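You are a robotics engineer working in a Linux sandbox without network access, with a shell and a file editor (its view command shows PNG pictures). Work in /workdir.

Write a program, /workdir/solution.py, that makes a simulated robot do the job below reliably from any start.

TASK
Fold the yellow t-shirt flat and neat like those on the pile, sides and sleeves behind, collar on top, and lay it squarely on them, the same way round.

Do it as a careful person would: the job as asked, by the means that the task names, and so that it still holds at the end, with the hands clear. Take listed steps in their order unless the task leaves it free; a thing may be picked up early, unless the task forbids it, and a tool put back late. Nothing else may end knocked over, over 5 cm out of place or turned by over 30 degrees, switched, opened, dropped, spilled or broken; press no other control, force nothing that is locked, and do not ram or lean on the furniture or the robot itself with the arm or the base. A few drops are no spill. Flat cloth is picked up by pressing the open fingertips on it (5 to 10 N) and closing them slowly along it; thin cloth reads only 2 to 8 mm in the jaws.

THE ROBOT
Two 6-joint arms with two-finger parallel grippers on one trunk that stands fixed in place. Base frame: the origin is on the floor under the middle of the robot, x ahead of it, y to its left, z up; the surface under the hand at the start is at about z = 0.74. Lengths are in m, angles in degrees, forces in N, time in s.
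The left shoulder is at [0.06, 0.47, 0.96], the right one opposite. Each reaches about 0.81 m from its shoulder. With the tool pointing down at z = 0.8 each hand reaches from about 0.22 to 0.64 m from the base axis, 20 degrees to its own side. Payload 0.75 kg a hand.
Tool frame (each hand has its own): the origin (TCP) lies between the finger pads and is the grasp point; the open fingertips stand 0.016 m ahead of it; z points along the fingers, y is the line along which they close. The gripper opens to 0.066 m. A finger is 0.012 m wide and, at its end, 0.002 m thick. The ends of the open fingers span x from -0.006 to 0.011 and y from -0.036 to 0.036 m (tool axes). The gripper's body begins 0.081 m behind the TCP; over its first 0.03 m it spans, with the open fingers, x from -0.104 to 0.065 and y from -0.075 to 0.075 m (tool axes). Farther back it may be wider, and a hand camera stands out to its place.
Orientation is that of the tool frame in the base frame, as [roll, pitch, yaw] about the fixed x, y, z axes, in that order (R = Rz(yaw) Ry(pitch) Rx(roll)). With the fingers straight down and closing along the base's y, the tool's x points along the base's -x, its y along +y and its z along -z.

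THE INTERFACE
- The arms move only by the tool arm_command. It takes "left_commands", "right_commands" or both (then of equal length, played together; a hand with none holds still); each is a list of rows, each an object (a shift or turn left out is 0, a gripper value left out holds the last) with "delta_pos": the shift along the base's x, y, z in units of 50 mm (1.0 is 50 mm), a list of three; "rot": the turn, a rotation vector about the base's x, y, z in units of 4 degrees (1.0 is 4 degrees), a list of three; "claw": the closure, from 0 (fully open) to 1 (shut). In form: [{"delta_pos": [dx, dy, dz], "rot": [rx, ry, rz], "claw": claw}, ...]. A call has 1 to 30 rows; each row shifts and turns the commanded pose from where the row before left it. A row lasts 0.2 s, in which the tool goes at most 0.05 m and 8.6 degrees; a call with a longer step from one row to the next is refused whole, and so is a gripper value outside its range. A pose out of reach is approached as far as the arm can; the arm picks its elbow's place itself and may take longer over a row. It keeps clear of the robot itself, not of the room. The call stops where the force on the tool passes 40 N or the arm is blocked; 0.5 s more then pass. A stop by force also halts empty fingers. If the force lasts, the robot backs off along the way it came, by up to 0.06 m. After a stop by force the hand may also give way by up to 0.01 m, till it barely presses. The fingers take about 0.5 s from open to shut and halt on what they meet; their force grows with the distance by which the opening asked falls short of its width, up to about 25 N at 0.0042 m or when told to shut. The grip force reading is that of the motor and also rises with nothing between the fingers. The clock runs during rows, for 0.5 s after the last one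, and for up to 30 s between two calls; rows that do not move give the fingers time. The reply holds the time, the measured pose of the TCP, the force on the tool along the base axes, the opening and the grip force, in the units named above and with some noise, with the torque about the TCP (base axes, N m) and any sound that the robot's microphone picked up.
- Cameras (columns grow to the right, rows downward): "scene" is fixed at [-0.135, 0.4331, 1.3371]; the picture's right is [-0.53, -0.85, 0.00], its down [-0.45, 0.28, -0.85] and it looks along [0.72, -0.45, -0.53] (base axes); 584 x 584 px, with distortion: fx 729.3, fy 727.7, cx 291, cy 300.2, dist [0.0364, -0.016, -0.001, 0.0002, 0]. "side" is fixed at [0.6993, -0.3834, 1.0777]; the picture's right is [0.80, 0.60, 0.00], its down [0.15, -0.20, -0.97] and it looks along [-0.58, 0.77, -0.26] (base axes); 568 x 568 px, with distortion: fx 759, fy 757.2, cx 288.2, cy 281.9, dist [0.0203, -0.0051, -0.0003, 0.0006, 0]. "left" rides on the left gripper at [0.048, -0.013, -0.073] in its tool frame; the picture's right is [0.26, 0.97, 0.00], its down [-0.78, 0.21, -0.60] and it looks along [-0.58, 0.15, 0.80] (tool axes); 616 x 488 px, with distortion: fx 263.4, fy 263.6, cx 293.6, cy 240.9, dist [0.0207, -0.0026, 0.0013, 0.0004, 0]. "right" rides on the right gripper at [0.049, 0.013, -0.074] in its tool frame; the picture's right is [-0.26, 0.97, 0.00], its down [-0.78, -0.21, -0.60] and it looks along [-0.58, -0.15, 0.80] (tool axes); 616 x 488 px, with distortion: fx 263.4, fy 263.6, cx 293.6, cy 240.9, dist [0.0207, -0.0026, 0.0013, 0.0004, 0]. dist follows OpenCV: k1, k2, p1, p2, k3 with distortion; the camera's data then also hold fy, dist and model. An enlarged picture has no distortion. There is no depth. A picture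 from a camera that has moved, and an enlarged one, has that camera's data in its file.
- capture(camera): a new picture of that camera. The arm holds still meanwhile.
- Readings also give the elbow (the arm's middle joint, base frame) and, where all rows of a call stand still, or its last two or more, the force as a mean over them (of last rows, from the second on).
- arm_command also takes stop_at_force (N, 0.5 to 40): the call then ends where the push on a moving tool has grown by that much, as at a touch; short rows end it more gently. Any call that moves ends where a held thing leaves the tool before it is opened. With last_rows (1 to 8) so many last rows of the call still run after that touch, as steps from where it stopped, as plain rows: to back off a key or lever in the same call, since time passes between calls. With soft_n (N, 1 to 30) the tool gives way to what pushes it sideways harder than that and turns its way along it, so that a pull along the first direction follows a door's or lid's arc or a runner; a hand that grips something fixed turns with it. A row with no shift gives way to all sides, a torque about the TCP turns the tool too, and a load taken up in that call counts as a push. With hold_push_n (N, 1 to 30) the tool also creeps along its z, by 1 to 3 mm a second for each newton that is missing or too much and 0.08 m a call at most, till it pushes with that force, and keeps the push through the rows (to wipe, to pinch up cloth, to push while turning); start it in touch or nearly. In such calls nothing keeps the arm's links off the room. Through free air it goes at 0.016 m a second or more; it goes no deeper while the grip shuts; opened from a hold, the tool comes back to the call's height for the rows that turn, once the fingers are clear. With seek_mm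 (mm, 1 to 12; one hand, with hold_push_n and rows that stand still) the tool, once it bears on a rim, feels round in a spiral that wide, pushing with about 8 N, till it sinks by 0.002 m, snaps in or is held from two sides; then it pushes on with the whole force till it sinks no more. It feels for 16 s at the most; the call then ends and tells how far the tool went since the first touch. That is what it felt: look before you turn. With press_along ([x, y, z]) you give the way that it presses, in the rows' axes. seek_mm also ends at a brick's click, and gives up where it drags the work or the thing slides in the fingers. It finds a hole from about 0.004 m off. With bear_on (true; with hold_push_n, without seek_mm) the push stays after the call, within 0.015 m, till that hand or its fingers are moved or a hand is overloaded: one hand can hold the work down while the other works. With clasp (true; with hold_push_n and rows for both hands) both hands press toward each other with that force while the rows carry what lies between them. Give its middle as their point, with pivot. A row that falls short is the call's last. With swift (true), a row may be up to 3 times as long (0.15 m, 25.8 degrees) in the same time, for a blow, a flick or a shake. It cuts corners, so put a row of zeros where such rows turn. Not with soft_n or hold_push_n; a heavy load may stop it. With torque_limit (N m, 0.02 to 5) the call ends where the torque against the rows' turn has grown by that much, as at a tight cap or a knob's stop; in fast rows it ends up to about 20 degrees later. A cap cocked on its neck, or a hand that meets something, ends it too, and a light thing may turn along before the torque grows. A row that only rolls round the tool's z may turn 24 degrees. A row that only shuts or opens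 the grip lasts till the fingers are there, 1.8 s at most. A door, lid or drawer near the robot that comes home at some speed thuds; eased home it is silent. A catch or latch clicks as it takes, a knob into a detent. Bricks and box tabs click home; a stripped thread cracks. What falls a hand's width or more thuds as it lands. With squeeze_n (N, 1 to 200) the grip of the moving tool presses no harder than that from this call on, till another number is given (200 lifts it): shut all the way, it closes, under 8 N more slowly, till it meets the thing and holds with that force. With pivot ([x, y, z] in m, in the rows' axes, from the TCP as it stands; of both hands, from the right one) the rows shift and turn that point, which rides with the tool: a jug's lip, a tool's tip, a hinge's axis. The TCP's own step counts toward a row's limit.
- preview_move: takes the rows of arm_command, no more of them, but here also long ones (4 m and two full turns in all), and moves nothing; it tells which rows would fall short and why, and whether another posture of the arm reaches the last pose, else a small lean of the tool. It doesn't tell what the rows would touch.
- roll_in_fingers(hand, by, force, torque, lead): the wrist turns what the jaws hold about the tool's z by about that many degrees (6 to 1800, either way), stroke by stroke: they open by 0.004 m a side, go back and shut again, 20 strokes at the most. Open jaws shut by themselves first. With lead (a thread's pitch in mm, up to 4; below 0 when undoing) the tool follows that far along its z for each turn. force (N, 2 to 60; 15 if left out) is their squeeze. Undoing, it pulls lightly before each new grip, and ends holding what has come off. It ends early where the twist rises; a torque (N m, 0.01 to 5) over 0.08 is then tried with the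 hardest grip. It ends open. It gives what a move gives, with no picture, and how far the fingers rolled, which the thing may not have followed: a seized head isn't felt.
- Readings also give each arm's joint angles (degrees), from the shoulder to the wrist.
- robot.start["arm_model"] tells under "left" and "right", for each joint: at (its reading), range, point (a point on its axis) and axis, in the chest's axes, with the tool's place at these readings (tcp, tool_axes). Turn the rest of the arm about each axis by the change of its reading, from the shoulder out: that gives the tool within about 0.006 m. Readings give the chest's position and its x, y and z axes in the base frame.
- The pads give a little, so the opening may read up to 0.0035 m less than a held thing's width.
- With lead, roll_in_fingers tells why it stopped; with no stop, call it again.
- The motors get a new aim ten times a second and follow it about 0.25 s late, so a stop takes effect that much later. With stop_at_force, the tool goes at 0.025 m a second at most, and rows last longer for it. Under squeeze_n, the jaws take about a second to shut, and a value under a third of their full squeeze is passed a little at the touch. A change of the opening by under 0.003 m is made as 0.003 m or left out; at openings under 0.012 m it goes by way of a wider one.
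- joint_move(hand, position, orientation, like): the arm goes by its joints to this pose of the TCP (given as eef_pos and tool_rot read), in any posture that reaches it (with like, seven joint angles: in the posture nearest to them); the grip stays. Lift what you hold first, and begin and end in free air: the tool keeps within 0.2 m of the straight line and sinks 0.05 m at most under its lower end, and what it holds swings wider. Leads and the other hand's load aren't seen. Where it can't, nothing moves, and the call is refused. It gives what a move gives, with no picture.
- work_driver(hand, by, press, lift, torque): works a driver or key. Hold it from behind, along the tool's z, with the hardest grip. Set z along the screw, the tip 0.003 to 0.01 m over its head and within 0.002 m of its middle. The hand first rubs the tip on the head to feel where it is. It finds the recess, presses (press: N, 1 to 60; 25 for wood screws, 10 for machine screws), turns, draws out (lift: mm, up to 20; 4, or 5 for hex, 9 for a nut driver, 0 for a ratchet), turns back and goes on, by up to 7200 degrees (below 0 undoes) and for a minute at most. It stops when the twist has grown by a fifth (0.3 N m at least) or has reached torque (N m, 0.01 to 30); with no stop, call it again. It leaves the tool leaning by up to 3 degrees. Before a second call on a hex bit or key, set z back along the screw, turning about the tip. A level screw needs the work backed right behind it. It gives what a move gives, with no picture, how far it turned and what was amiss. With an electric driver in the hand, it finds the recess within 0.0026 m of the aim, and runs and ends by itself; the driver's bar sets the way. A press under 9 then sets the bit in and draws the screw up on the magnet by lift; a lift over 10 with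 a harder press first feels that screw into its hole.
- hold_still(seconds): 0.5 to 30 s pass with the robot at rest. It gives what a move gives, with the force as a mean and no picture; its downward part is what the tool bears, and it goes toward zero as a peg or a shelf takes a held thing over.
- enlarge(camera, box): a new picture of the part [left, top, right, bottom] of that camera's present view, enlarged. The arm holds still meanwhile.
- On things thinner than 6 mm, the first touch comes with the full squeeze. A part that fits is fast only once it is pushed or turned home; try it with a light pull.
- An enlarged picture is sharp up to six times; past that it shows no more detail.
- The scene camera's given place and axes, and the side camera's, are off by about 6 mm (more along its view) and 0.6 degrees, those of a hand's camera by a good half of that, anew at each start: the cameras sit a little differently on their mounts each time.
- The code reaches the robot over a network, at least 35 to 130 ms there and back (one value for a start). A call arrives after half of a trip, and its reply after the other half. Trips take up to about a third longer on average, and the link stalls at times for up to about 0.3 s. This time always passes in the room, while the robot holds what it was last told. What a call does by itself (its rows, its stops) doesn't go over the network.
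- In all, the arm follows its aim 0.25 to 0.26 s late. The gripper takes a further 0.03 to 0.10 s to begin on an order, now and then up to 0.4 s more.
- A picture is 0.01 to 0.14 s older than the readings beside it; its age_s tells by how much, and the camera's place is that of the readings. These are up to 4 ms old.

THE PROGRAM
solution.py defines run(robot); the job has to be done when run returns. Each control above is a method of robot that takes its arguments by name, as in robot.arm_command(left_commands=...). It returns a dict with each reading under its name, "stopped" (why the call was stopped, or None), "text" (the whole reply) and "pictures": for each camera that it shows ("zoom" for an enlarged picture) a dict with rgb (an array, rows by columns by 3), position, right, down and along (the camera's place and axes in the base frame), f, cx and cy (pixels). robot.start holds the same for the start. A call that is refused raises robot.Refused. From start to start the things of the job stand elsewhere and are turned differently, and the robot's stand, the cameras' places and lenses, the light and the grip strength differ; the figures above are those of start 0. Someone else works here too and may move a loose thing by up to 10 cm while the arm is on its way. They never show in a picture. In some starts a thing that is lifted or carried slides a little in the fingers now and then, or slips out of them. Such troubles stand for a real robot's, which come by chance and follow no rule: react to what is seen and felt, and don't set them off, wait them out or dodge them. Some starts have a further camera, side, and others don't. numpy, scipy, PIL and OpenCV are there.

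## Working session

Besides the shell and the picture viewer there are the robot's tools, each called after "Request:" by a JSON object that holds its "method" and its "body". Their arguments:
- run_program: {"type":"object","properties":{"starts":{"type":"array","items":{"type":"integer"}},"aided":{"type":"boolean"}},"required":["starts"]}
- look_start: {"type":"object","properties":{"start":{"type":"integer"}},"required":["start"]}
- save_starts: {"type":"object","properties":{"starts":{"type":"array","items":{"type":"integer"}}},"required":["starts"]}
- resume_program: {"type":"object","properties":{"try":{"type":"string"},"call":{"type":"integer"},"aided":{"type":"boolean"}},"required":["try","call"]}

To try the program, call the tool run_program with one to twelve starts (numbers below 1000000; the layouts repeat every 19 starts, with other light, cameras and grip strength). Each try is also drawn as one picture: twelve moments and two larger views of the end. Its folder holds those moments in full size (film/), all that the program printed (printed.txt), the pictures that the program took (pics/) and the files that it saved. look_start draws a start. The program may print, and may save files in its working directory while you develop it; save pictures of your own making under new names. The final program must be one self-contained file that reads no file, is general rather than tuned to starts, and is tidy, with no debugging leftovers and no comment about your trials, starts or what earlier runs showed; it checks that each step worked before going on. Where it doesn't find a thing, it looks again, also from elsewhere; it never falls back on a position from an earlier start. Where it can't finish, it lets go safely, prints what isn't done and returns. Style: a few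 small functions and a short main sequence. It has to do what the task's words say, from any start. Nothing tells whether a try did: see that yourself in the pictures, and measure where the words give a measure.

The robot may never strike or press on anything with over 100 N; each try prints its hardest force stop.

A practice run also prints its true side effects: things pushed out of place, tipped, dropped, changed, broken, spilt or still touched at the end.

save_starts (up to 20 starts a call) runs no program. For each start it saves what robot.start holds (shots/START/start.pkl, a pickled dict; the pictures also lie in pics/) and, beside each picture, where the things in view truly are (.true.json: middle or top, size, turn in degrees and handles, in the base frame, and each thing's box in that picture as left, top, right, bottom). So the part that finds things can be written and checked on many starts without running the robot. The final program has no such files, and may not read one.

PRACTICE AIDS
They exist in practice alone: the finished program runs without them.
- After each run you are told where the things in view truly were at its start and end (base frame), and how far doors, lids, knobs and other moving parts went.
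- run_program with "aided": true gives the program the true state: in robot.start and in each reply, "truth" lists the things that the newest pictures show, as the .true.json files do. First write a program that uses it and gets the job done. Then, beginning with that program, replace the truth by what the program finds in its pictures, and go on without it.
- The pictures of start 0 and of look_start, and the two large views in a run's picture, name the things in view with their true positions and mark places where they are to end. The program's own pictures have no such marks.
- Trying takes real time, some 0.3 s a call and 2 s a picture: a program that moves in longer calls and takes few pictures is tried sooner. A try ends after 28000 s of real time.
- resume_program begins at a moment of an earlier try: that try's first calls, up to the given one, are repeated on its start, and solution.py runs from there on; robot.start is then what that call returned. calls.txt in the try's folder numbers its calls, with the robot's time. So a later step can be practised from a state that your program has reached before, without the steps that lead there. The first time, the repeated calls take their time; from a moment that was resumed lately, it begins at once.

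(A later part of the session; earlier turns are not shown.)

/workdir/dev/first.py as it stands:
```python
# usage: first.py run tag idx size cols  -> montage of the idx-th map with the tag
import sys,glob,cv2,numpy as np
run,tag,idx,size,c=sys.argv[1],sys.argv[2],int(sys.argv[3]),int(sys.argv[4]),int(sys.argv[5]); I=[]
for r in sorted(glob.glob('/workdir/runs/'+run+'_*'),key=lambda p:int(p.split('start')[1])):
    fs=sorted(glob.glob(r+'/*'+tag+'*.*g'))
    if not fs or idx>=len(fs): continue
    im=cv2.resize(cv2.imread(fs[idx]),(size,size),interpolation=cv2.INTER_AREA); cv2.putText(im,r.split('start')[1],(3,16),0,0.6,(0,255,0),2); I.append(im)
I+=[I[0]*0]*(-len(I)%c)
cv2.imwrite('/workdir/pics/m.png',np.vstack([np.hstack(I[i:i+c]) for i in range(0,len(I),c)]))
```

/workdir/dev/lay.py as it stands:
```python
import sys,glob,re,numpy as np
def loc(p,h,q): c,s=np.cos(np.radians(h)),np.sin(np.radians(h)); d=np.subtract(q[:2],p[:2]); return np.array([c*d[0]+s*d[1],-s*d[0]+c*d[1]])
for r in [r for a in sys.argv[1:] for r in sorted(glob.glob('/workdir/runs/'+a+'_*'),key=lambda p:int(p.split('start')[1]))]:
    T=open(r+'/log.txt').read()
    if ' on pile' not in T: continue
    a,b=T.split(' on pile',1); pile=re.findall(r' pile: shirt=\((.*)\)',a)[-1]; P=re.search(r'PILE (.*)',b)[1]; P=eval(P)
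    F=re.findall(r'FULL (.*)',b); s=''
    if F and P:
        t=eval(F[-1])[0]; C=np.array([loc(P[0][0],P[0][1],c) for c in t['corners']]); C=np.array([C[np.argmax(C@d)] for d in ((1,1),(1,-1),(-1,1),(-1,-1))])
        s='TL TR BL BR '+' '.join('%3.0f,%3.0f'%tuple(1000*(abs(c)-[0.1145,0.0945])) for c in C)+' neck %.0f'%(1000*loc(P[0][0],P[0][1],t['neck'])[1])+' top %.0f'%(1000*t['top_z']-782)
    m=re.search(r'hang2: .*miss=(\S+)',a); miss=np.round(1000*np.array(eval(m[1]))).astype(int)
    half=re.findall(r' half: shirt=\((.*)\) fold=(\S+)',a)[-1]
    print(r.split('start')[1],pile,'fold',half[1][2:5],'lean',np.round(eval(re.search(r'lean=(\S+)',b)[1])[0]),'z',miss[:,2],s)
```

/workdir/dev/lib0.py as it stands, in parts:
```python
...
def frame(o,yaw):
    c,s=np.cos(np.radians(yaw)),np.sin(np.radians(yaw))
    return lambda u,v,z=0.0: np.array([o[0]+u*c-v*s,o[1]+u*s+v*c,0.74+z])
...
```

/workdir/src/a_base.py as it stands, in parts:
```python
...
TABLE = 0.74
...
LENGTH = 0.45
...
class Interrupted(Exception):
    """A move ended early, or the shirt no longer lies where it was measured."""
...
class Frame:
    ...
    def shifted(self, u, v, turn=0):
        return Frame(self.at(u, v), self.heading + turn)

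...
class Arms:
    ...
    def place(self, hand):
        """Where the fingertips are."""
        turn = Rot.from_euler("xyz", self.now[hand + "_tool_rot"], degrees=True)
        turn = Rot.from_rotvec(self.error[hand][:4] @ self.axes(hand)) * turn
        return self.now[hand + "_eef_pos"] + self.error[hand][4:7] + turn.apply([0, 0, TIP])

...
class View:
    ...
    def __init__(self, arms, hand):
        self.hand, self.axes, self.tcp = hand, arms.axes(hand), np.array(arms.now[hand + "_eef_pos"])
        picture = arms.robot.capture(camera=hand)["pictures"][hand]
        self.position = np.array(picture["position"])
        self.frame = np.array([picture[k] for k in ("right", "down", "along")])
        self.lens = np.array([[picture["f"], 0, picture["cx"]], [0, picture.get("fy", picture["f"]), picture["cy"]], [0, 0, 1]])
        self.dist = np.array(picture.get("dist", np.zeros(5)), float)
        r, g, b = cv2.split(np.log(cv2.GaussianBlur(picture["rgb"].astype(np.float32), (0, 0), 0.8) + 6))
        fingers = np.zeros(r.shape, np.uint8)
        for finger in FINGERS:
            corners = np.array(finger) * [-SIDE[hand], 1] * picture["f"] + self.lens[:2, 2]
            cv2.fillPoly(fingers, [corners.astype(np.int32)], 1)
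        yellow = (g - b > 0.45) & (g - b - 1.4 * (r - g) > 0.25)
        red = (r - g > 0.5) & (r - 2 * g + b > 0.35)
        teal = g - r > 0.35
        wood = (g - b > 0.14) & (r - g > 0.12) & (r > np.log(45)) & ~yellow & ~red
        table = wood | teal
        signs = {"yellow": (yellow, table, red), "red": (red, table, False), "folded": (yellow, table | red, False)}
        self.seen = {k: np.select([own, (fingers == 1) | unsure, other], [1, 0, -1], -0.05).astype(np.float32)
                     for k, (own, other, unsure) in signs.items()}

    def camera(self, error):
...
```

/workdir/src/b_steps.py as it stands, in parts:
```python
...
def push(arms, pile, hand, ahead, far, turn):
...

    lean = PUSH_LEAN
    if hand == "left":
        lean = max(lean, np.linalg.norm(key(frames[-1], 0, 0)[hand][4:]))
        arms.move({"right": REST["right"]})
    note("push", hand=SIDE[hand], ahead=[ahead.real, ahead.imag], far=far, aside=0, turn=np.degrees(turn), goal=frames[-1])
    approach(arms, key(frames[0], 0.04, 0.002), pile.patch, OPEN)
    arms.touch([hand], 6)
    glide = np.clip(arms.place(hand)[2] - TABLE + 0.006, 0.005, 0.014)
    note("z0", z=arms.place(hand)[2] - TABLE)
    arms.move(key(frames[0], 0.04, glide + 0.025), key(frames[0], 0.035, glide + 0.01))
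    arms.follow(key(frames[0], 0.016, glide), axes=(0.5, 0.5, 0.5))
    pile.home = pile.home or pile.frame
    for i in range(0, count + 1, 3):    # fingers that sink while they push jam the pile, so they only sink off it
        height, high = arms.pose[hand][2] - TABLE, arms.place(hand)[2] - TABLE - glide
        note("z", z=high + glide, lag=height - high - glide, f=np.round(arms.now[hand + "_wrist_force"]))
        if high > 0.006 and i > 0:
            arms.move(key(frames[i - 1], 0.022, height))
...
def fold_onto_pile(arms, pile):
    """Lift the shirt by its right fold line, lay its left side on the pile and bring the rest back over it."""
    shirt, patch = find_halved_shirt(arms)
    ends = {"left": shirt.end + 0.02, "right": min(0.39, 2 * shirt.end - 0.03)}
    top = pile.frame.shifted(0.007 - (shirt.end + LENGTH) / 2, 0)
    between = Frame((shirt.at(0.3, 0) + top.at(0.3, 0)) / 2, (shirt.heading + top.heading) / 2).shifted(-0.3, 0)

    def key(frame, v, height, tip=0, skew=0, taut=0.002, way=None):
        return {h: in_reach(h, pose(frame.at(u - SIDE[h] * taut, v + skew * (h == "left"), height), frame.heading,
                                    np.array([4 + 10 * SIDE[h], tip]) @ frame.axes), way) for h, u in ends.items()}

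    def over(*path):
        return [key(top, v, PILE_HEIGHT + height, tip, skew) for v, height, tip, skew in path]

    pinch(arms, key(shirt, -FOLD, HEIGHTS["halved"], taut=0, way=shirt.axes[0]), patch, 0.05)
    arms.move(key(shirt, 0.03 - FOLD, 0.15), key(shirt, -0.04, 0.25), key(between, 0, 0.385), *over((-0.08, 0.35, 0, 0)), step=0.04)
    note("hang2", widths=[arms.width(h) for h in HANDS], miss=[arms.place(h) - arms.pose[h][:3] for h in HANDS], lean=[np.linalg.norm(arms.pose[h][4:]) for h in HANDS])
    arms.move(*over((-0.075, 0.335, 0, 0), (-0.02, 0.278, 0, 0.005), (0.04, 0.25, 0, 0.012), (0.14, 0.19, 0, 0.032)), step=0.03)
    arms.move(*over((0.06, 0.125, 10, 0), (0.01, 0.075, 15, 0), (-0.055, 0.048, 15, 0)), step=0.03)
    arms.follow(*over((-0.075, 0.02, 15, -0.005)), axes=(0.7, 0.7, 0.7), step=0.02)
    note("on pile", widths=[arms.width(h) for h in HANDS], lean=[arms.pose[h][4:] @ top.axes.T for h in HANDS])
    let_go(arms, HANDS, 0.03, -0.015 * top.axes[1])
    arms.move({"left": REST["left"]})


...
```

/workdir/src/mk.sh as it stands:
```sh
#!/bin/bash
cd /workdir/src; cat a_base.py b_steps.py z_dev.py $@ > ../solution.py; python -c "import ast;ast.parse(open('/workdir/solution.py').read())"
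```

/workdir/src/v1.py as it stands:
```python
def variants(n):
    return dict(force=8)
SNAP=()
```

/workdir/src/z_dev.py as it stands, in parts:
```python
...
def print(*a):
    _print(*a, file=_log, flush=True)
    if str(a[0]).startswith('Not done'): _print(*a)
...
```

```bash
cd /workdir; python - <<'E'
def edit(p,pairs):
    s=open(p).read()
    for a,b in pairs:
        assert s.count(a)==1,a
        s=s.replace(a,b)
    open(p,'w').write(s)
edit('/workdir/src/b_steps.py',[
("pile.frame.shifted(0.007 - (shirt.end + LENGTH) / 2, 0)","pile.frame.shifted(0.01, 0, -2).shifted(-(shirt.end + LENGTH) / 2, 0)"),
("(-0.075, 0.335, 0, 0), (-0.02, 0.278, 0, 0.005), (0.04, 0.25, 0, 0.012), (0.14, 0.19, 0, 0.032)","(-0.078, 0.335, 0, 0), (-0.03, 0.278, 0, 0.005), (0.026, 0.25, 0, 0.012), (0.126, 0.19, 0, 0.032)"),
("(-0.075, 0.02, 15, -0.005)","(-0.072, 0.02, 15, -0.005)"),
("""    glide = np.clip(arms.place(hand)[2] - TABLE + 0.006, 0.005, 0.014)
""","""    glide = max(arms.place(hand)[2] - TABLE + 0.006, 0.005)
    if glide > 0.035:
        raise Interrupted("the fingers don't get down to the table beside the pile")
"""),
])
edit('/workdir/src/a_base.py',[
("""        signs = {"yellow": (yellow, table, red), "red": (red, table, False), "folded": (yellow, table | red, False)}
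        self.seen = {k: np.select([own, (fingers == 1) | unsure, other], [1, 0, -1], -0.05).astype(np.float32)
                     for k, (own, other, unsure) in signs.items()}
""","""        signs = {"yellow": (yellow, table), "red": (red, table), "folded": (yellow, table | red)}
        self.seen = {k: np.select([own, fingers == 1, other], [1, 0, -1], -0.05).astype(np.float32)
                     for k, (own, other) in signs.items()}
"""),
])
E
bash src/mk.sh v1.py; cat dev/allfake.sh; timeout 300 bash dev/allfake.sh 1 2 2>&1 | tail -12 | cut -c1-200
```

```text
cd /workdir/dev; for n in ${@:-0 1 2 3 4 5 6 7 8 9 10 11 12 13 14 15 16 17 18}; do SING=1 python fake.py $n > /tmp/o.txt 2>&1; echo $n $(grep -c IK /tmp/o.txt) $(grep -c SING /tmp/o.txt) $(grep -E "EXC|home|Error" /tmp/o.txt) $(grep -E " push:| on pile" /tmp/fk/log.txt | sed -E 's/.*on pile.*/|/; s/.*hand=(-?1).0 ahead=\[(-?[01]).0,(-?[01]).0\] far=(....).*turn=(-?[0-9]+).*/h\1(\2,\3)\4\/\5/; s/h-1/R/; s/h1/L/; s/-0,/0,/; s/,-0/,0/'); done
1 0 0 home miss [-0.006 0. ] 2 R(0,1)0.14/38 R(0,1)0.20/-49 | L(0,-1)0.12/35 R(0,-1)0.12/4 R(0,-1)0.10/-24
2 0 0 home miss [0.001 0.002] -2 R(0,1)0.09/-8 R(0,1)0.34/-15 | L(0,-1)0.09/4 R(0,-1)0.35/17
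```

Request:
{"method": "run_program", "body": {"starts": [59,62,76,84,85,87,88,90,92,97,99,105], "aided": true}}

```text
start 59: the program ran to its end; ended at 232 s after 201 calls; force stops 0; side effects: none; picture: runs/043_start59/film.png
truly, at the start (base frame, m): yellow t-shirt middle [0.457, -0.081, 0.742], its own corners (two of the hem, then the upper outer ends) [[0.254, 0.119, 0.742], [0.203, -0.21, 0.742], [0.532, -0.348, 0.743], [0.609, 0.151, 0.743]], the middle of its top edge [0.657, -0.112, 0.742], 100% lying open; folded red t-shirt middle [0.334, -0.563, 0.771], turned -84.0 degrees; folded teal t-shirt middle [0.335, -0.556, 0.75], turned -86.0 degrees
truly, at the end (base frame, m): yellow t-shirt middle [0.339, -0.575, 0.792], its own corners (two of the hem, then the upper outer ends) [[0.438, -0.555, 0.783], [0.415, -0.592, 0.783], [0.355, -0.537, 0.791], [0.385, -0.621, 0.782]], the middle of its top edge [0.457, -0.578, 0.783], 30% lying open; folded red t-shirt middle [0.348, -0.561, 0.771], turned -93.0 degrees; folded teal t-shirt middle [0.348, -0.563, 0.75], turned -93.0 degrees

start 62: the program ran to its end; ended at 221 s after 193 calls; force stops 0; side effects: none; picture: runs/043_start62/film.png
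truly, at the start (base frame, m): yellow t-shirt middle [0.461, -0.064, 0.742], its own corners (two of the hem, then the upper outer ends) [[0.253, 0.131, 0.742], [0.21, -0.199, 0.742], [0.542, -0.329, 0.743], [0.607, 0.171, 0.743]], the middle of its top edge [0.662, -0.09, 0.742], 100% lying open; folded red t-shirt middle [0.525, -0.506, 0.771], turned -81.0 degrees
truly, at the end (base frame, m): yellow t-shirt middle [0.51, -0.495, 0.793], its own corners (two of the hem, then the upper outer ends) [[0.597, -0.439, 0.786], [0.585, -0.506, 0.784], [0.542, -0.462, 0.789], [0.558, -0.522, 0.782]], the middle of its top edge [0.627, -0.472, 0.783], 31% lying open; folded red t-shirt middle [0.526, -0.486, 0.771], turned -82.0 degrees; folded teal t-shirt middle [0.525, -0.477, 0.75], turned -85.0 degrees

start 76: the program ran to its end; ended at 255 s after 214 calls; force stops 0; side effects: none; picture: runs/043_start76/film.png
truly, at the start (base frame, m): yellow t-shirt middle [0.449, 0.121, 0.742], its own corners (two of the hem, then the upper outer ends) [[0.229, 0.302, 0.742], [0.207, -0.03, 0.742], [0.547, -0.139, 0.743], [0.58, 0.365, 0.743]], the middle of its top edge [0.652, 0.107, 0.742], 100% lying open; folded red t-shirt middle [0.517, -0.366, 0.771], turned -92.0 degrees; folded teal t-shirt middle [0.515, -0.365, 0.75], turned -95.0 degrees
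truly, at the end (base frame, m): yellow t-shirt middle [0.522, -0.364, 0.793], its own corners (two of the hem, then the upper outer ends) [[0.635, -0.324, 0.783], [0.62, -0.38, 0.783], [0.536, -0.316, 0.791], [0.565, -0.399, 0.782]], the middle of its top edge [0.633, -0.371, 0.795], 28% lying open; folded red t-shirt middle [0.52, -0.368, 0.771], turned -87.0 degrees; folded teal t-shirt middle [0.524, -0.364, 0.75], turned -88.0 degrees

start 84: the program ran to its end; ended at 218 s after 187 calls; force stops 0; side effects: none; picture: runs/043_start84/film.png
truly, at the start (base frame, m): yellow t-shirt middle [0.465, 0.096, 0.742], its own corners (two of the hem, then the upper outer ends) [[0.242, 0.273, 0.742], [0.226, -0.059, 0.742], [0.567, -0.162, 0.743], [0.592, 0.342, 0.743]], the middle of its top edge [0.668, 0.086, 0.742], 100% lying open; folded red t-shirt middle [0.384, -0.378, 0.771], turned -58.0 degrees; folded teal t-shirt middle [0.379, -0.379, 0.75], turned -61.0 degrees
truly, at the end (base frame, m): yellow t-shirt middle [0.393, -0.353, 0.792], its own corners (two of the hem, then the upper outer ends) [[0.467, -0.285, 0.783], [0.493, -0.332, 0.783], [0.394, -0.3, 0.793], [0.444, -0.372, 0.783]], the middle of its top edge [0.494, -0.302, 0.79], 28% lying open; folded red t-shirt middle [0.396, -0.36, 0.771], turned -58.0 degrees; folded teal t-shirt middle [0.392, -0.364, 0.75], turned -61.0 degrees

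start 85: the program ran to its end; ended at 233 s after 190 calls; force stops 0; side effects: none; picture: runs/043_start85/film.png
truly, at the start (base frame, m): yellow t-shirt middle [0.438, -0.007, 0.742], its own corners (two of the hem, then the upper outer ends) [[0.207, 0.16, 0.742], [0.206, -0.173, 0.742], [0.552, -0.26, 0.743], [0.553, 0.245, 0.743]], the middle of its top edge [0.641, -0.007, 0.742], 100% lying open; folded red t-shirt middle [0.436, -0.484, 0.771], turned -84.0 degrees; folded teal t-shirt middle [0.436, -0.477, 0.75], turned -86.0 degrees
truly, at the end (base frame, m): yellow t-shirt middle [0.432, -0.482, 0.792], its own corners (two of the hem, then the upper outer ends) [[0.52, -0.437, 0.783], [0.516, -0.498, 0.783], [0.454, -0.435, 0.791], [0.475, -0.511, 0.783]], the middle of its top edge [0.549, -0.469, 0.783], 30% lying open; folded red t-shirt middle [0.438, -0.485, 0.771], turned -82.0 degrees; folded teal t-shirt middle [0.44, -0.476, 0.75], turned -83.0 degrees

start 87: the program ran to its end; ended at 212 s after 180 calls; force stops 0; side effects: none; picture: runs/043_start87/film.png
truly, at the start (base frame, m): yellow t-shirt middle [0.497, 0.162, 0.742], its own corners (two of the hem, then the upper outer ends) [[0.273, 0.337, 0.742], [0.259, 0.005, 0.742], [0.602, -0.095, 0.743], [0.622, 0.409, 0.743]], the middle of its top edge [0.7, 0.153, 0.742], 100% lying open; folded red t-shirt middle [0.43, -0.306, 0.771], turned -72.0 degrees; folded teal t-shirt middle [0.428, -0.3, 0.75], turned -75.0 degrees
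truly, at the end (base frame, m): yellow t-shirt middle [0.406, -0.298, 0.792], its own corners (two of the hem, then the upper outer ends) [[0.483, -0.246, 0.783], [0.483, -0.309, 0.787], [0.44, -0.25, 0.791], [0.449, -0.326, 0.782]], the middle of its top edge [0.522, -0.262, 0.783], 30% lying open; folded red t-shirt middle [0.428, -0.299, 0.771], turned -73.0 degrees; folded teal t-shirt middle [0.427, -0.295, 0.75], turned -74.0 degrees

start 88: the program ran to its end; ended at 206 s after 178 calls; force stops 0; side effects: none; picture: runs/043_start88/film.png
truly, at the start (base frame, m): yellow t-shirt middle [0.414, -0.043, 0.742], its own corners (two of the hem, then the upper outer ends) [[0.186, 0.128, 0.742], [0.179, -0.205, 0.742], [0.524, -0.298, 0.743], [0.534, 0.207, 0.743]], the middle of its top edge [0.617, -0.047, 0.742], 100% lying open; folded red t-shirt middle [0.433, -0.473, 0.771], turned -66.0 degrees; folded teal t-shirt middle [0.43, -0.472, 0.75], turned -68.0 degrees
truly, at the end (base frame, m): yellow t-shirt middle [0.441, -0.484, 0.791], its own corners (two of the hem, then the upper outer ends) [[0.525, -0.405, 0.783], [0.538, -0.475, 0.783], [0.443, -0.44, 0.79], [0.486, -0.493, 0.783]], the middle of its top edge [0.55, -0.454, 0.795], 30% lying open; folded red t-shirt middle [0.448, -0.474, 0.771], turned -71.0 degrees; folded teal t-shirt middle [0.446, -0.469, 0.75], turned -72.0 degrees

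start 90: the program ran to its end; ended at 267 s after 233 calls; force stops 1, the hardest at 40 N; side effects: none; picture: runs/043_start90/film.png
truly, at the start (base frame, m): yellow t-shirt middle [0.443, 0.045, 0.742], its own corners (two of the hem, then the upper outer ends) [[0.223, 0.226, 0.742], [0.202, -0.106, 0.742], [0.542, -0.214, 0.743], [0.574, 0.29, 0.743]], the middle of its top edge [0.646, 0.033, 0.742], 100% lying open; folded red t-shirt middle [0.423, -0.443, 0.771], turned -114.0 degrees; folded teal t-shirt middle [0.421, -0.434, 0.75], turned -117.0 degrees
truly, at the end (base frame, m): yellow t-shirt middle [0.428, -0.442, 0.793], its own corners (two of the hem, then the upper outer ends) [[0.535, -0.449, 0.783], [0.495, -0.497, 0.783], [0.474, -0.421, 0.797], [0.449, -0.48, 0.782]], the middle of its top edge [0.537, -0.484, 0.794], 29% lying open; folded red t-shirt middle [0.427, -0.445, 0.771], turned -110.0 degrees; folded teal t-shirt middle [0.431, -0.45, 0.75], turned -111.0 degrees

start 92: the program ran to its end; ended at 226 s after 195 calls; force stops 0; side effects: none; picture: runs/043_start92/film.png
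truly, at the start (base frame, m): yellow t-shirt middle [0.464, -0.076, 0.742], its own corners (two of the hem, then the upper outer ends) [[0.248, 0.11, 0.742], [0.219, -0.222, 0.742], [0.557, -0.337, 0.743], [0.6, 0.166, 0.743]], the middle of its top edge [0.666, -0.093, 0.742], 100% lying open; folded red t-shirt middle [0.445, -0.492, 0.771], turned -79.0 degrees; folded teal t-shirt middle [0.445, -0.482, 0.75], turned -81.0 degrees
truly, at the end (base frame, m): yellow t-shirt middle [0.45, -0.501, 0.793], its own corners (two of the hem, then the upper outer ends) [[0.554, -0.455, 0.783], [0.553, -0.514, 0.783], [0.489, -0.464, 0.79], [0.467, -0.531, 0.789]], the middle of its top edge [0.556, -0.494, 0.788], 28% lying open; folded red t-shirt middle [0.451, -0.508, 0.771], turned -85.0 degrees; folded teal t-shirt middle [0.453, -0.497, 0.75], turned -86.0 degrees

start 97: the program ran to its end; ended at 231 s after 197 calls; force stops 0; side effects: none; picture: runs/043_start97/film.png
truly, at the start (base frame, m): yellow t-shirt middle [0.457, -0.081, 0.742], its own corners (two of the hem, then the upper outer ends) [[0.254, 0.119, 0.742], [0.203, -0.21, 0.742], [0.532, -0.348, 0.743], [0.609, 0.151, 0.743]], the middle of its top edge [0.657, -0.112, 0.742], 100% lying open; folded red t-shirt middle [0.334, -0.563, 0.771], turned -84.0 degrees; folded teal t-shirt middle [0.335, -0.556, 0.75], turned -86.0 degrees
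truly, at the end (base frame, m): yellow t-shirt middle [0.34, -0.566, 0.792], its own corners (two of the hem, then the upper outer ends) [[0.449, -0.53, 0.783], [0.431, -0.582, 0.783], [0.358, -0.552, 0.788], [0.381, -0.603, 0.783]], the middle of its top edge [0.451, -0.572, 0.79], 29% lying open; folded red t-shirt middle [0.344, -0.557, 0.771], turned -92.0 degrees; folded teal t-shirt middle [0.344, -0.559, 0.75], turned -93.0 degrees

start 99: the program ran to its end; ended at 236 s after 209 calls; force stops 0; side effects: none; picture: runs/043_start99/film.png
truly, at the start (base frame, m): yellow t-shirt middle [0.452, 0.077, 0.742], its own corners (two of the hem, then the upper outer ends) [[0.234, 0.26, 0.742], [0.209, -0.072, 0.742], [0.548, -0.184, 0.743], [0.585, 0.32, 0.743]], the middle of its top edge [0.654, 0.061, 0.742], 100% lying open; folded red t-shirt middle [0.516, -0.344, 0.771], turned -63.0 degrees; folded teal t-shirt middle [0.512, -0.345, 0.75], turned -66.0 degrees
truly, at the end (base frame, m): yellow t-shirt middle [0.505, -0.335, 0.792], its own corners (two of the hem, then the upper outer ends) [[0.583, -0.265, 0.783], [0.596, -0.334, 0.783], [0.512, -0.295, 0.791], [0.565, -0.346, 0.782]], the middle of its top edge [0.61, -0.288, 0.783], 30% lying open; folded red t-shirt middle [0.514, -0.322, 0.771], turned -65.0 degrees; folded teal t-shirt middle [0.518, -0.321, 0.75], turned -65.0 degrees

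start 105: the program ran to its end; ended at 215 s after 176 calls; force stops 0; side effects: none; picture: runs/043_start105/film.png
truly, at the start (base frame, m): yellow t-shirt middle [0.424, 0.115, 0.742], its own corners (two of the hem, then the upper outer ends) [[0.181, 0.265, 0.742], [0.205, -0.067, 0.742], [0.557, -0.128, 0.743], [0.521, 0.375, 0.743]], the middle of its top edge [0.627, 0.13, 0.742], 100% lying open; folded red t-shirt middle [0.33, -0.399, 0.771], turned -86.0 degrees; folded teal t-shirt middle [0.331, -0.394, 0.75], turned -89.0 degrees
truly, at the end (base frame, m): yellow t-shirt middle [0.317, -0.411, 0.792], its own corners (two of the hem, then the upper outer ends) [[0.416, -0.388, 0.783], [0.411, -0.441, 0.783], [0.324, -0.376, 0.791], [0.371, -0.442, 0.782]], the middle of its top edge [0.431, -0.415, 0.783], 29% lying open; folded red t-shirt middle [0.326, -0.408, 0.771], turned -90.0 degrees; folded teal t-shirt middle [0.326, -0.407, 0.75], turned -90.0 degrees
```

```bash
cd /workdir; python dev/lay.py 043; for r in runs/043_*; do echo ${r#*start} $(grep -E " result:" $r/log.txt | sed -n 2p | grep -o "length.*") $(grep " offset" $r/log.txt | tail -1 | grep -o "at=.*"); done; grep -B12 -A2 again runs/043_start90/log.txt | grep -vE "TRUE|FULL" | cut -c1-220; python dev/first.py 043 result 1 330 4
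```

```text
59 0.390 -0.123 -15.6 fold 207 lean [ 34. -12.] z [-16 -18] TL TR BL BR -10, -7 -22,  8  -7,-19   5,  8 neck -6 top 29
62 0.416 -0.117 -16.6 fold 206 lean [ 35. -10.] z [-18 -22] TL TR BL BR -21,  9 -32,  7   7, -7   4,  4 neck 4 top 31
76 0.416 -0.118 -18.1 fold 218 lean [35. -9.] z [-18 -19] TL TR BL BR   3, -2 -23, -1 -23,  1 -16,-17 neck -8 top 30
84 0.388 -0.118 -14.5 fold 217 lean [ 34. -13.] z [-14 -17] TL TR BL BR  -4,  4 -14, -8 -21,  9 -11,-18 neck -1 top 27
85 0.390 -0.118 -14.7 fold 209 lean [ 34. -13.] z [-15 -20] TL TR BL BR -14,  9  -9, -7 -18,  4  -3, -9 neck -1 top 28
87 0.380 -0.110 -11.5 fold 209 lean [ 31. -13.] z [-18 -22] TL TR BL BR -20, 10 -29, -1   4, -2  17,-21 neck 7 top 28
88 0.412 -0.135 -13.1 fold 218 lean [ 39. -20.] z [-13 -20] TL TR BL BR -10,  1 -21, -0 -11,  4  -5, -1 neck -10 top 25
90 0.381 -0.122 -21.3 fold 210 lean [32. -5.] z [-16 -17] TL TR BL BR  -5, -4 -18,  1  -9, -9  -4,-16 neck 0 top 35
92 0.405 -0.123 -16.6 fold 225 lean [ 36. -12.] z [-16 -19] TL TR BL BR  -1,  3 -25,  1 -20,  6 -23,-20 neck 4 top 32
97 0.388 -0.117 -16.0 fold 218 lean [ 33. -10.] z [-16 -19] TL TR BL BR -11, -1 -17, -5 -10, -9  -8,  1 neck -5 top 30
99 0.420 -0.132 -23.7 fold 210 lean [37. -6.] z [-17 -18] TL TR BL BR -18,  9 -26,  7   2,-14   5, -7 neck -3 top 27
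105 0.371 -0.112 -20.4 fold 219 lean [31. -5.] z [-14 -16] TL TR BL BR -14,  9 -24, -3  -8,-11  -4,  4 neck -7 top 28
105 length=0.2346 width=0.1988 at=[0.002,-0.0001] turn=1.9388 corners=[[-0.0027,0.0089],[0.004,0.0008],[0.0081,0.001],[0.0014,0.0087]]
59 length=0.2422 width=0.1885 at=[0.0017,-0.0099] turn=0.4351 corners=[[0.0042,0.0106],[0.0057,-0.011],[0.009,0.0087],[0.0076,-0.0092]]
62 length=0.2423 width=0.2028 at=[-0.0043,-0.0029] turn=2.2088 corners=[[0.007,0.0144],[0.0148,-0.0008],[0.0061,0.0051],[-0.0017,0.0085]]
76 length=0.23 width=0.19 at=[0.0137,0.0064] turn=-2.9298 corners=[[-0.0085,-0.0119],[-0.0182,0.0127],[0.0092,-0.0002],[0.0189,0.0009]]
84 length=0.2254 width=0.1906 at=[0.0139,0.0088] turn=-3.0211 corners=[[-0.0109,-0.0141],[-0.0209,0.0154],[0.007,-0.0022],[0.017,0.0035]]
85 length=0.2354 width=0.1947 at=[0.0049,0.0038] turn=0.5157 corners=[[-0.0026,0.0001],[-0.0009,0.0056],[0.009,-0.002],[0.0072,0.0077]]
87 length=0.2409 width=0.196 at=[-0.006,0.0055] turn=-2.1953 corners=[[0.0156,-0.0067],[0.0081,0.0136],[-0.0038,0.0025],[0.0037,0.0043]]
88 length=0.2299 width=0.2015 at=[0.0045,0.0015] turn=-0.2539 corners=[[-0.0036,0.0043],[-0.0045,0.0082],[0.0045,0.0053],[0.0054,0.0072]]
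90 length=0.2374 width=0.1944 at=[0.0113,0.0038] turn=-2.8008 corners=[[-0.0025,-0.007],[-0.012,0.0122],[0.0106,0.0046],[0.0201,0.0006]]
92 length=0.2217 width=0.2053 at=[0.0111,0.0053] turn=0.5062 corners=[[-0.0157,0.0039],[-0.0139,0.0124],[0.0084,0.0019],[0.0066,0.0144]]
97 length=0.2313 width=0.1921 at=[0.0061,-0.0028] turn=1.6876 corners=[[-0.0078,0.0077],[-0.0022,-0.0047],[0.0101,0.0009],[0.0044,0.0021]]
99 length=0.2328 width=0.1992 at=[-0.0017,-0.001] turn=-0.9471 corners=[[0.0053,0.0042],[0.002,0.006],[-0.0015,0.008],[0.0018,0.0022]]
#162 t188 offset: at=[0.0113,0.0038] turn=-2.8008 corners=[[-0.0025,-0.007],[-0.012,0.0122],[0.0106,0.0046],[0.0201,0.0006]]
#168 t192 result: shirt=(0.393 -0.122 -24.7) length=0.237 width=0.1948
   PILE [([0.385, -0.121], -22.0), ([0.387, -0.124], -22.0)]
#168 t192 plan: cost=11.8962 arcs=[[-0.0,-1.0,0.1317,37.3565],[-0.0,-1.0,0.2504,-20.0626],[0.0,1.0,0.0659,-14.9006]]
#169 t194 push: hand=1.0 ahead=[-0.0,-1.0] far=0.1317 aside=0.0 turn=37.3565 goal=(0.374 -0.253 15.5)
#176 t203 z0: z=0.0058
#178 t205 z: z=0.0117 lag=0.0035 f=[-6.0,5.0,3.0]
#179 t206 z: z=0.013 lag=0.0027 f=[5.0,2.0,8.0]
#180 t207 z: z=0.0166 lag=-0.0004 f=[-2.0,8.0,5.0]
   NOTE stopped in row 3 (left hand): the force on the tool passed its limit at 40 N #181 [[0.32, -0.12, 0.771]]
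#181 t208 again: stopped in row 3 (left hand): the force on the tool passed its limit at 40 N (the readings are from after the stop); the commanded pose is now the measured one:
#188 t216 result: shirt=(0.388 -0.205 4.3) length=0.2361 width=0.1958
```

View /workdir/pics/m.png

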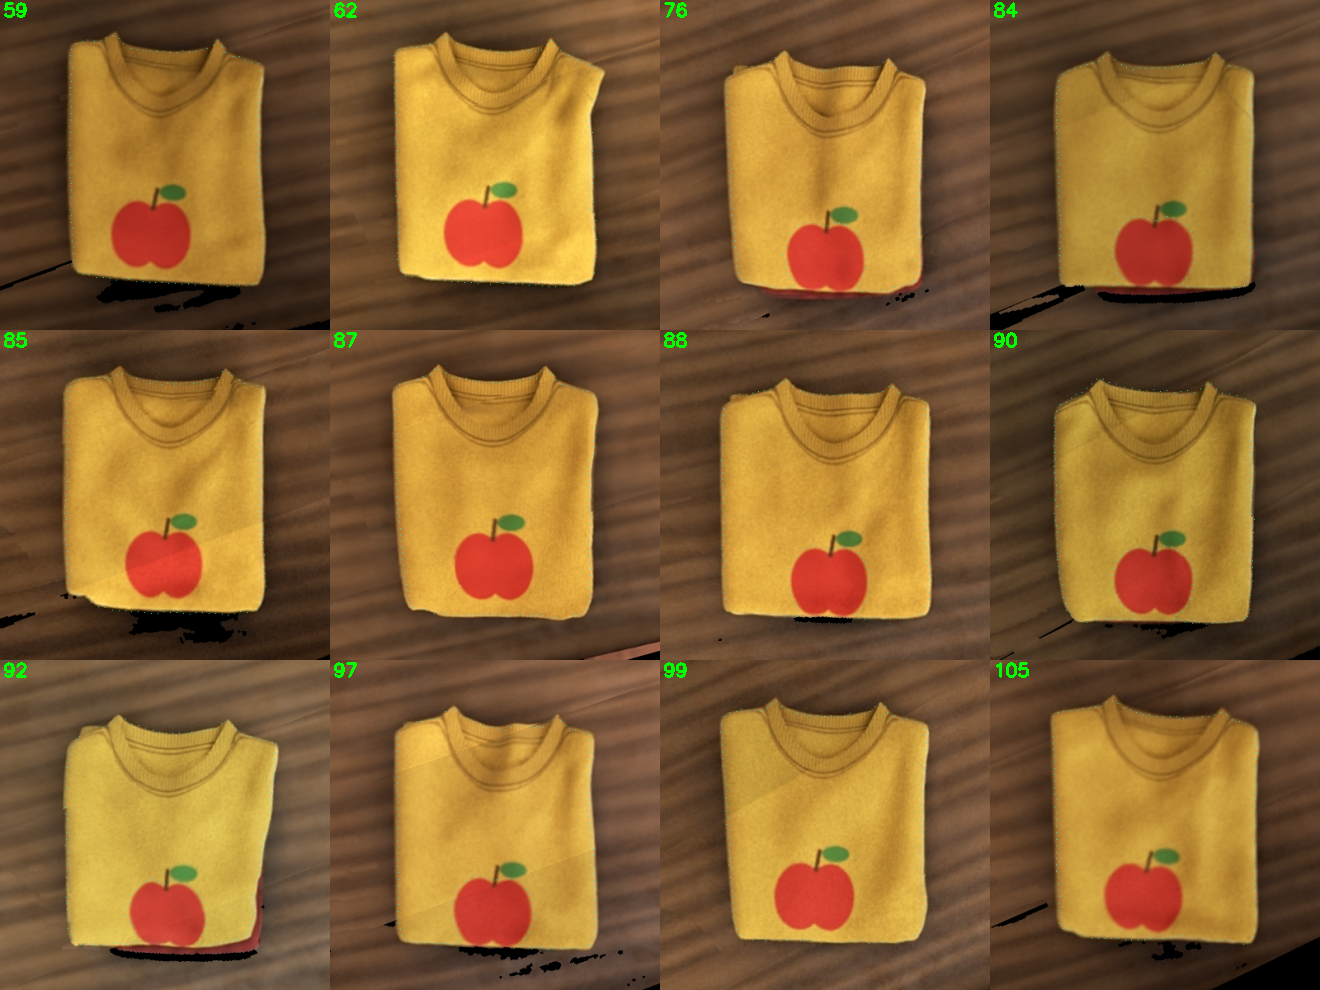

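```bash
cd /workdir; cat > dev/ride.py <<'E'
import sys,glob,re,numpy as np
def loc(p,h,q): c,s=np.cos(np.radians(h)),np.sin(np.radians(h)); d=np.subtract(q[:2],p[:2]); return np.array([c*d[0]+s*d[1],-s*d[0]+c*d[1]])
for r in [r for a in sys.argv[1:] for r in sorted(glob.glob('/workdir/runs/'+a+'_*'),key=lambda p:int(p.split('start')[1]))]:
    T=open(r+'/log.txt').read()
    M=re.findall(r' result: .*\n   TRUE (\S+) gap \S+ sl (\S+) neck (\S+) top (\S+)\n   PILE (.*)',T); o=[]
    for m in (M[1],M[-1]):
        P=eval(m[4]); o.append(np.array([loc(*P[0],q) for q in eval(m[0])+eval(m[1])+[eval(m[2])]]))
    P0=[eval(p) for p in re.findall(r'PILE (.*)',T)]; P0=[p for p in P0 if len(p)==2][0]
    t=lambda P:'%3.0f %3.0f %2.0f'%(*(1000*loc(*P[0],P[1][0])),P[1][1]-P[0][1]) if len(P)==2 else '?'
    print(r.split('start')[1],'shift on red',np.round(1000*(o[1]-o[0]).mean(0)),'top',M[1][3],M[-1][3],'teal at first',t(P0),'end',t(P),'home miss %.0f mm %.0f deg'%(1000*np.linalg.norm(np.subtract(P[0][0],P0[0][0])),P[0][1]-P0[0][1]))
E
python dev/ride.py 042 043
```

```text
58 shift on red [ 0. -5.] top 0.809 0.809 teal at first  -2  -2 -3 end   2  12 -4 home miss 9 mm 11 deg
59 shift on red [0. 0.] top 0.81 0.81 teal at first   2   7 -2 end   0  -4  0 home miss 436 mm -24 deg
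60 shift on red [-0. -1.] top 0.809 0.812 teal at first  -3   4 -2 end   1   1  0 home miss 7 mm -1 deg
61 shift on red [-0. -5.] top 0.81 0.812 teal at first  -4   1 -3 end   4  -2 -1 home miss 11 mm 0 deg
62 shift on red [-2. -9.] top 0.808 0.807 teal at first   0   8 -3 end   1  11 -1 home miss 12 mm 2 deg
63 shift on red [ 1. -4.] top 0.808 0.81 teal at first  -2   4 -3 end   7   1  0 home miss 9 mm 1 deg
64 shift on red [-1. -2.] top 0.808 0.81 teal at first   1   6 -3 end  -2   7 -5 home miss 9 mm -1 deg
67 shift on red [-1. -3.] top 0.811 0.811 teal at first   1   5 -3 end  -2   3  0 home miss 18 mm -7 deg
70 shift on red [ 0. -1.] top 0.808 0.811 teal at first  -2  -1 -3 end   1  -4 -1 home miss 2 mm 0 deg
72 shift on red [-1. -3.] top 0.809 0.813 teal at first  -2  -2 -2 end  -1   1  0 home miss 17 mm 2 deg
74 shift on red [-0. -3.] top 0.809 0.811 teal at first   1   9 -3 end   2   2 -1 home miss 12 mm 5 deg
75 shift on red [ 0. -3.] top 0.81 0.812 teal at first  -5   7 -3 end   2  -2  1 home miss 3 mm 6 deg
59 shift on red [ 1. -6.] top 0.811 0.811 teal at first   2   7 -2 end   0  -2  0 home miss 14 mm -9 deg
62 shift on red [-0. -6.] top 0.813 0.813 teal at first   0   8 -3 end   0   9 -3 home miss 20 mm -1 deg
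76 shift on red [ 1. -2.] top 0.812 0.812 teal at first  -2   1 -3 end   4   4 -1 home miss 4 mm 5 deg
84 shift on red [-1. -1.] top 0.809 0.817 teal at first  -5   2 -3 end  -6  -1 -3 home miss 22 mm 0 deg
85 shift on red [-0.  0.] top 0.81 0.814 teal at first   1   7 -2 end   3   9 -1 home miss 2 mm 2 deg
87 shift on red [-0.  0.] top 0.81 0.813 teal at first  -0   6 -3 end   0   4 -1 home miss 7 mm -1 deg
88 shift on red [ 0. -4.] top 0.807 0.809 teal at first  -2   2 -2 end  -0   5 -1 home miss 15 mm -5 deg
90 shift on red [1. 0.] top 0.817 0.817 teal at first  -5   7 -3 end   5  -3 -1 home miss 4 mm 4 deg
92 shift on red [-0.  0.] top 0.814 0.814 teal at first   2  10 -2 end   3  11 -1 home miss 17 mm -6 deg
97 shift on red [ 1. -7.] top 0.812 0.812 teal at first   2   7 -2 end   0  -2 -1 home miss 12 mm -8 deg
99 shift on red [-0. -4.] top 0.809 0.81 teal at first  -4   1 -3 end   4  -1  0 home miss 22 mm -2 deg
105 shift on red [-1. -1.] top 0.81 0.81 teal at first   1   5 -3 end   0   1  0 home miss 10 mm -4 deg
```

```bash
cd /workdir; python dev/first.py 043 result -1 330 4; for r in runs/043_*; do echo ${r#*start} $(grep -E " result:" $r/log.txt | sed -n '2p;$p' | grep -o "length.*"); done
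```

```text
105 length=0.2346 width=0.1988 length=0.2355 width=0.1978
59 length=0.2422 width=0.1885 length=0.2422 width=0.1885
62 length=0.2423 width=0.2028 length=0.2372 width=0.2036
76 length=0.23 width=0.19 length=0.2268 width=0.1901
84 length=0.2254 width=0.1906 length=0.2269 width=0.1933
85 length=0.2354 width=0.1947 length=0.2313 width=0.1915
87 length=0.2409 width=0.196 length=0.2368 width=0.1922
88 length=0.2299 width=0.2015 length=0.2291 width=0.2021
90 length=0.2374 width=0.1944 length=0.2372 width=0.1941
92 length=0.2217 width=0.2053 length=0.2203 width=0.2014
97 length=0.2313 width=0.1921 length=0.2343 width=0.1917
99 length=0.2328 width=0.1992 length=0.2289 width=0.2019
```

View /workdir/pics/m.png

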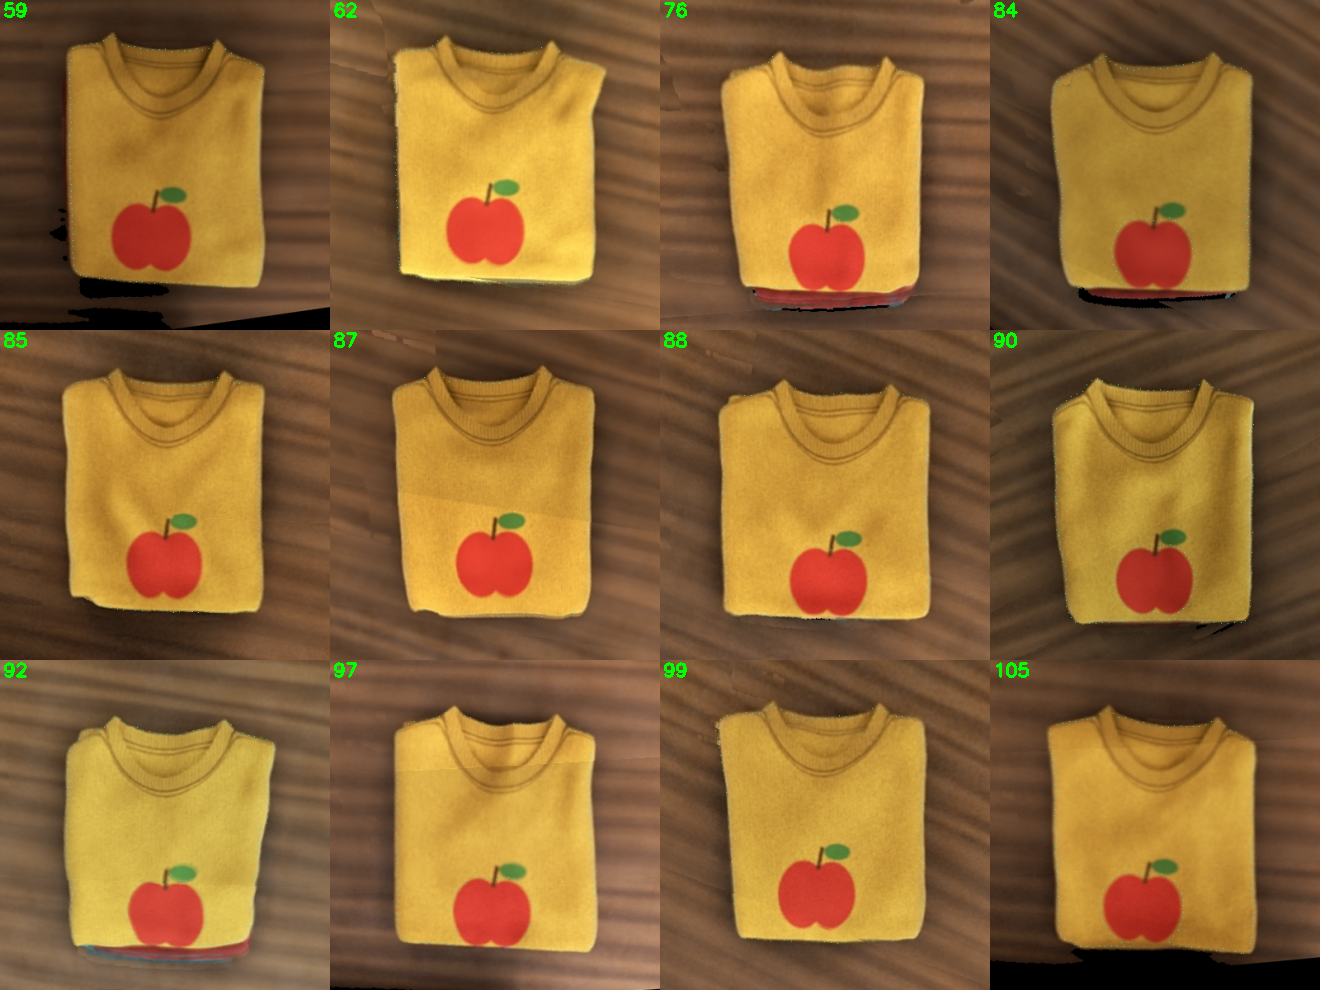

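View /workdir/runs/043_start84/film.png

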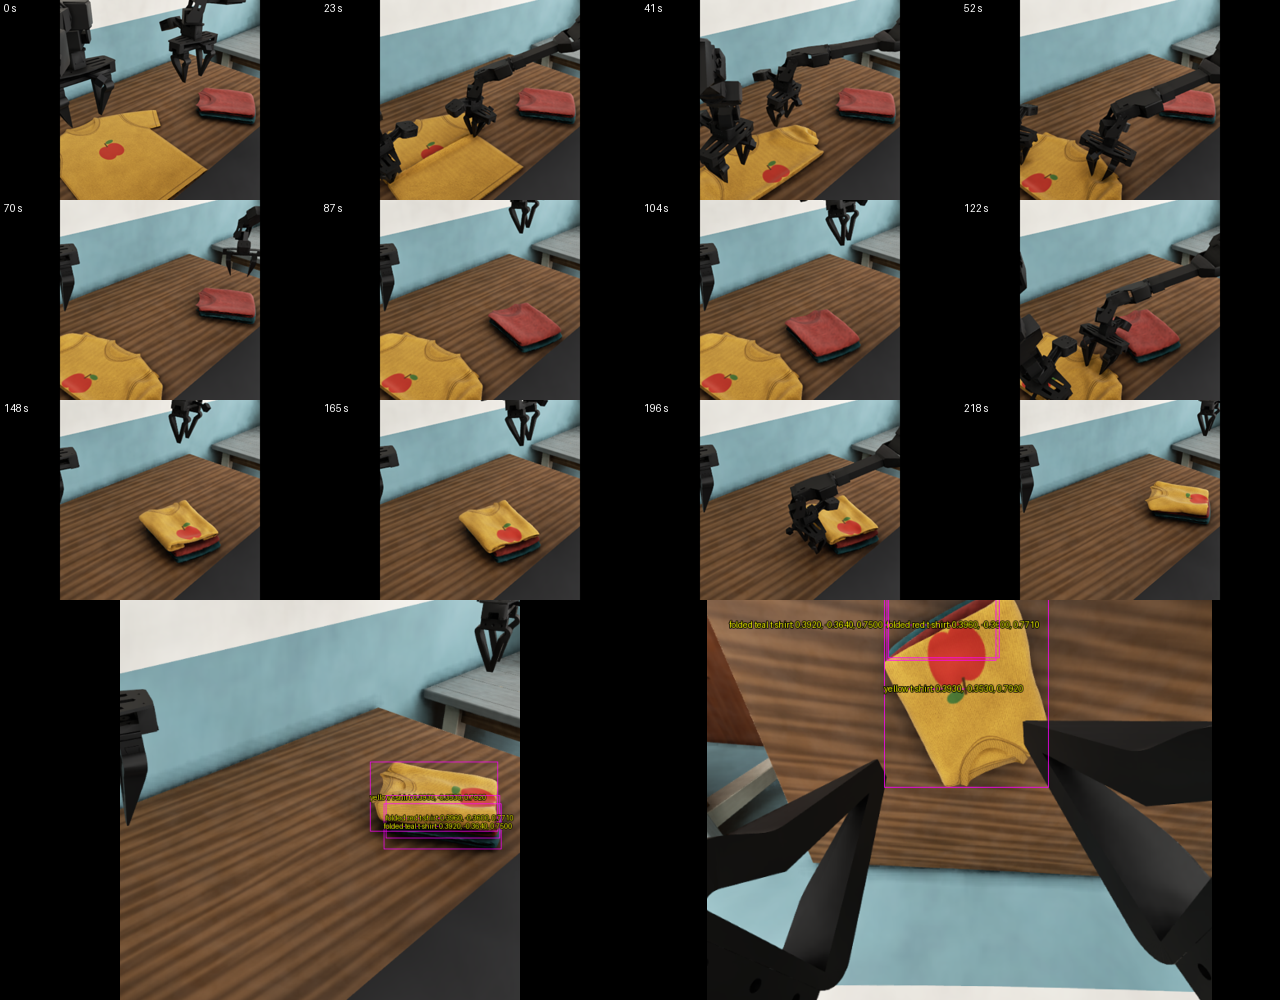

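```bash
cd /workdir; cat > dev/stick.py <<'E'
# outline of the last result map: robust rectangle, what sticks out per side, fill
import sys,glob,cv2,numpy as np
from scipy.optimize import least_squares
def outline(im):
    b,g,r=cv2.split(np.log(cv2.GaussianBlur(im.astype(np.float32),(0,0),1)+6)); y=((g-b>0.45)&(g-b-1.4*(r-g)>0.25)).astype(np.uint8)
    y=cv2.morphologyEx(y,cv2.MORPH_OPEN,np.ones((3,3))); c=max(cv2.findContours(y,0,1)[0],key=cv2.contourArea); m=cv2.drawContours(y*0,[c],-1,1,-1)
    h=cv2.drawContours(y*0,[cv2.convexHull(c)],-1,1,-1); m|=h&(r-g>0.5)
    return m
def rate(m,res):
    c=max(cv2.findContours(m,0,1)[0],key=cv2.contourArea)[:,0]; P=-c[:,::-1]*res*1000.; P-=P.mean(0)
    def uv(x): a=np.radians(x[2]); return (P-x[:2])@np.array([[np.cos(a),-np.sin(a)],[np.sin(a),np.cos(a)]])
    x=least_squares(lambda x:(abs(uv(x))-x[3:]/2).max(1),[0,0,0,220,190],loss='cauchy',f_scale=3).x; Q=uv(x)
    return 'body %3.0f x %3.0f  full %3.0f x %3.0f  out: collar %2.0f fold %2.0f left %2.0f right %2.0f fill %.2f'%(x[3],x[4],*np.ptp(Q,axis=0),Q[:,0].max()-x[3]/2,-Q[:,0].min()-x[3]/2,Q[:,1].max()-x[4]/2,-Q[:,1].min()-x[4]/2,m.sum()*(res*1000)**2/np.prod(np.ptp(Q,axis=0)))
if __name__=='__main__':
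  for r in [r for a in sys.argv[1:] for r in sorted(glob.glob('/workdir/runs/'+a+'_*'),key=lambda p:int(p.split('start')[1]))]:
    fs=sorted(glob.glob(r+'/map_*result*'),key=lambda f:int(f.split('map_')[1].split('_')[0]))
    if fs: print(r.split('start')[1],rate(outline(cv2.imread(fs[-1])),0.0008))
E
python dev/stick.py 042 043; python dev/first.py 043 pile 0 330 4
```

```text
58 body 222 x 200  full 235 x 206  out: collar 11 fold  2 left  3 right  3 fill 0.92
59 body 226 x 193  full 242 x 199  out: collar 13 fold  3 left  2 right  4 fill 0.91
60 body 224 x 197  full 239 x 203  out: collar 12 fold  3 left  2 right  4 fill 0.91
61 body 221 x 193  full 238 x 201  out: collar 14 fold  3 left  5 right  3 fill 0.90
62 body 226 x 202  full 241 x 207  out: collar 12 fold  3 left  2 right  4 fill 0.92
63 body 222 x 195  full 234 x 201  out: collar 11 fold  1 left  3 right  3 fill 0.92
64 body 221 x 199  full 236 x 205  out: collar 13 fold  3 left  3 right  3 fill 0.92
67 body 214 x 204  full 237 x 208  out: collar 15 fold  8 left  1 right  3 fill 0.90
70 body 225 x 197  full 239 x 202  out: collar 12 fold  3 left  2 right  4 fill 0.92
72 body 219 x 193  full 236 x 199  out: collar 13 fold  4 left  2 right  4 fill 0.91
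74 body 217 x 195  full 233 x 201  out: collar 12 fold  4 left  4 right  2 fill 0.91
75 body 221 x 195  full 241 x 201  out: collar 16 fold  3 left  3 right  3 fill 0.89
59 body 230 x 184  full 245 x 189  out: collar 12 fold  3 left  2 right  3 fill 0.92
62 body 225 x 190  full 240 x 205  out: collar 12 fold  3 left  3 right 12 fill 0.88
76 body 213 x 180  full 231 x 192  out: collar 14 fold  3 left  8 right  3 fill 0.87
84 body 216 x 183  full 229 x 194  out: collar 11 fold  2 left  9 right  2 fill 0.90
85 body 223 x 186  full 236 x 193  out: collar 10 fold  3 left  4 right  3 fill 0.91
87 body 229 x 183  full 241 x 194  out: collar 10 fold  3 left  6 right  4 fill 0.90
88 body 215 x 197  full 231 x 202  out: collar 12 fold  3 left  4 right  2 fill 0.92
90 body 225 x 188  full 239 x 195  out: collar 11 fold  3 left  4 right  3 fill 0.90
92 body 208 x 187  full 223 x 202  out: collar 12 fold  3 left  3 right 13 fill 0.86
97 body 216 x 189  full 235 x 194  out: collar 14 fold  6 left  1 right  3 fill 0.90
99 body 220 x 186  full 232 x 202  out: collar  9 fold  3 left 12 right  4 fill 0.88
105 body 218 x 192  full 239 x 200  out: collar 14 fold  6 left  6 right  2 fill 0.88
```

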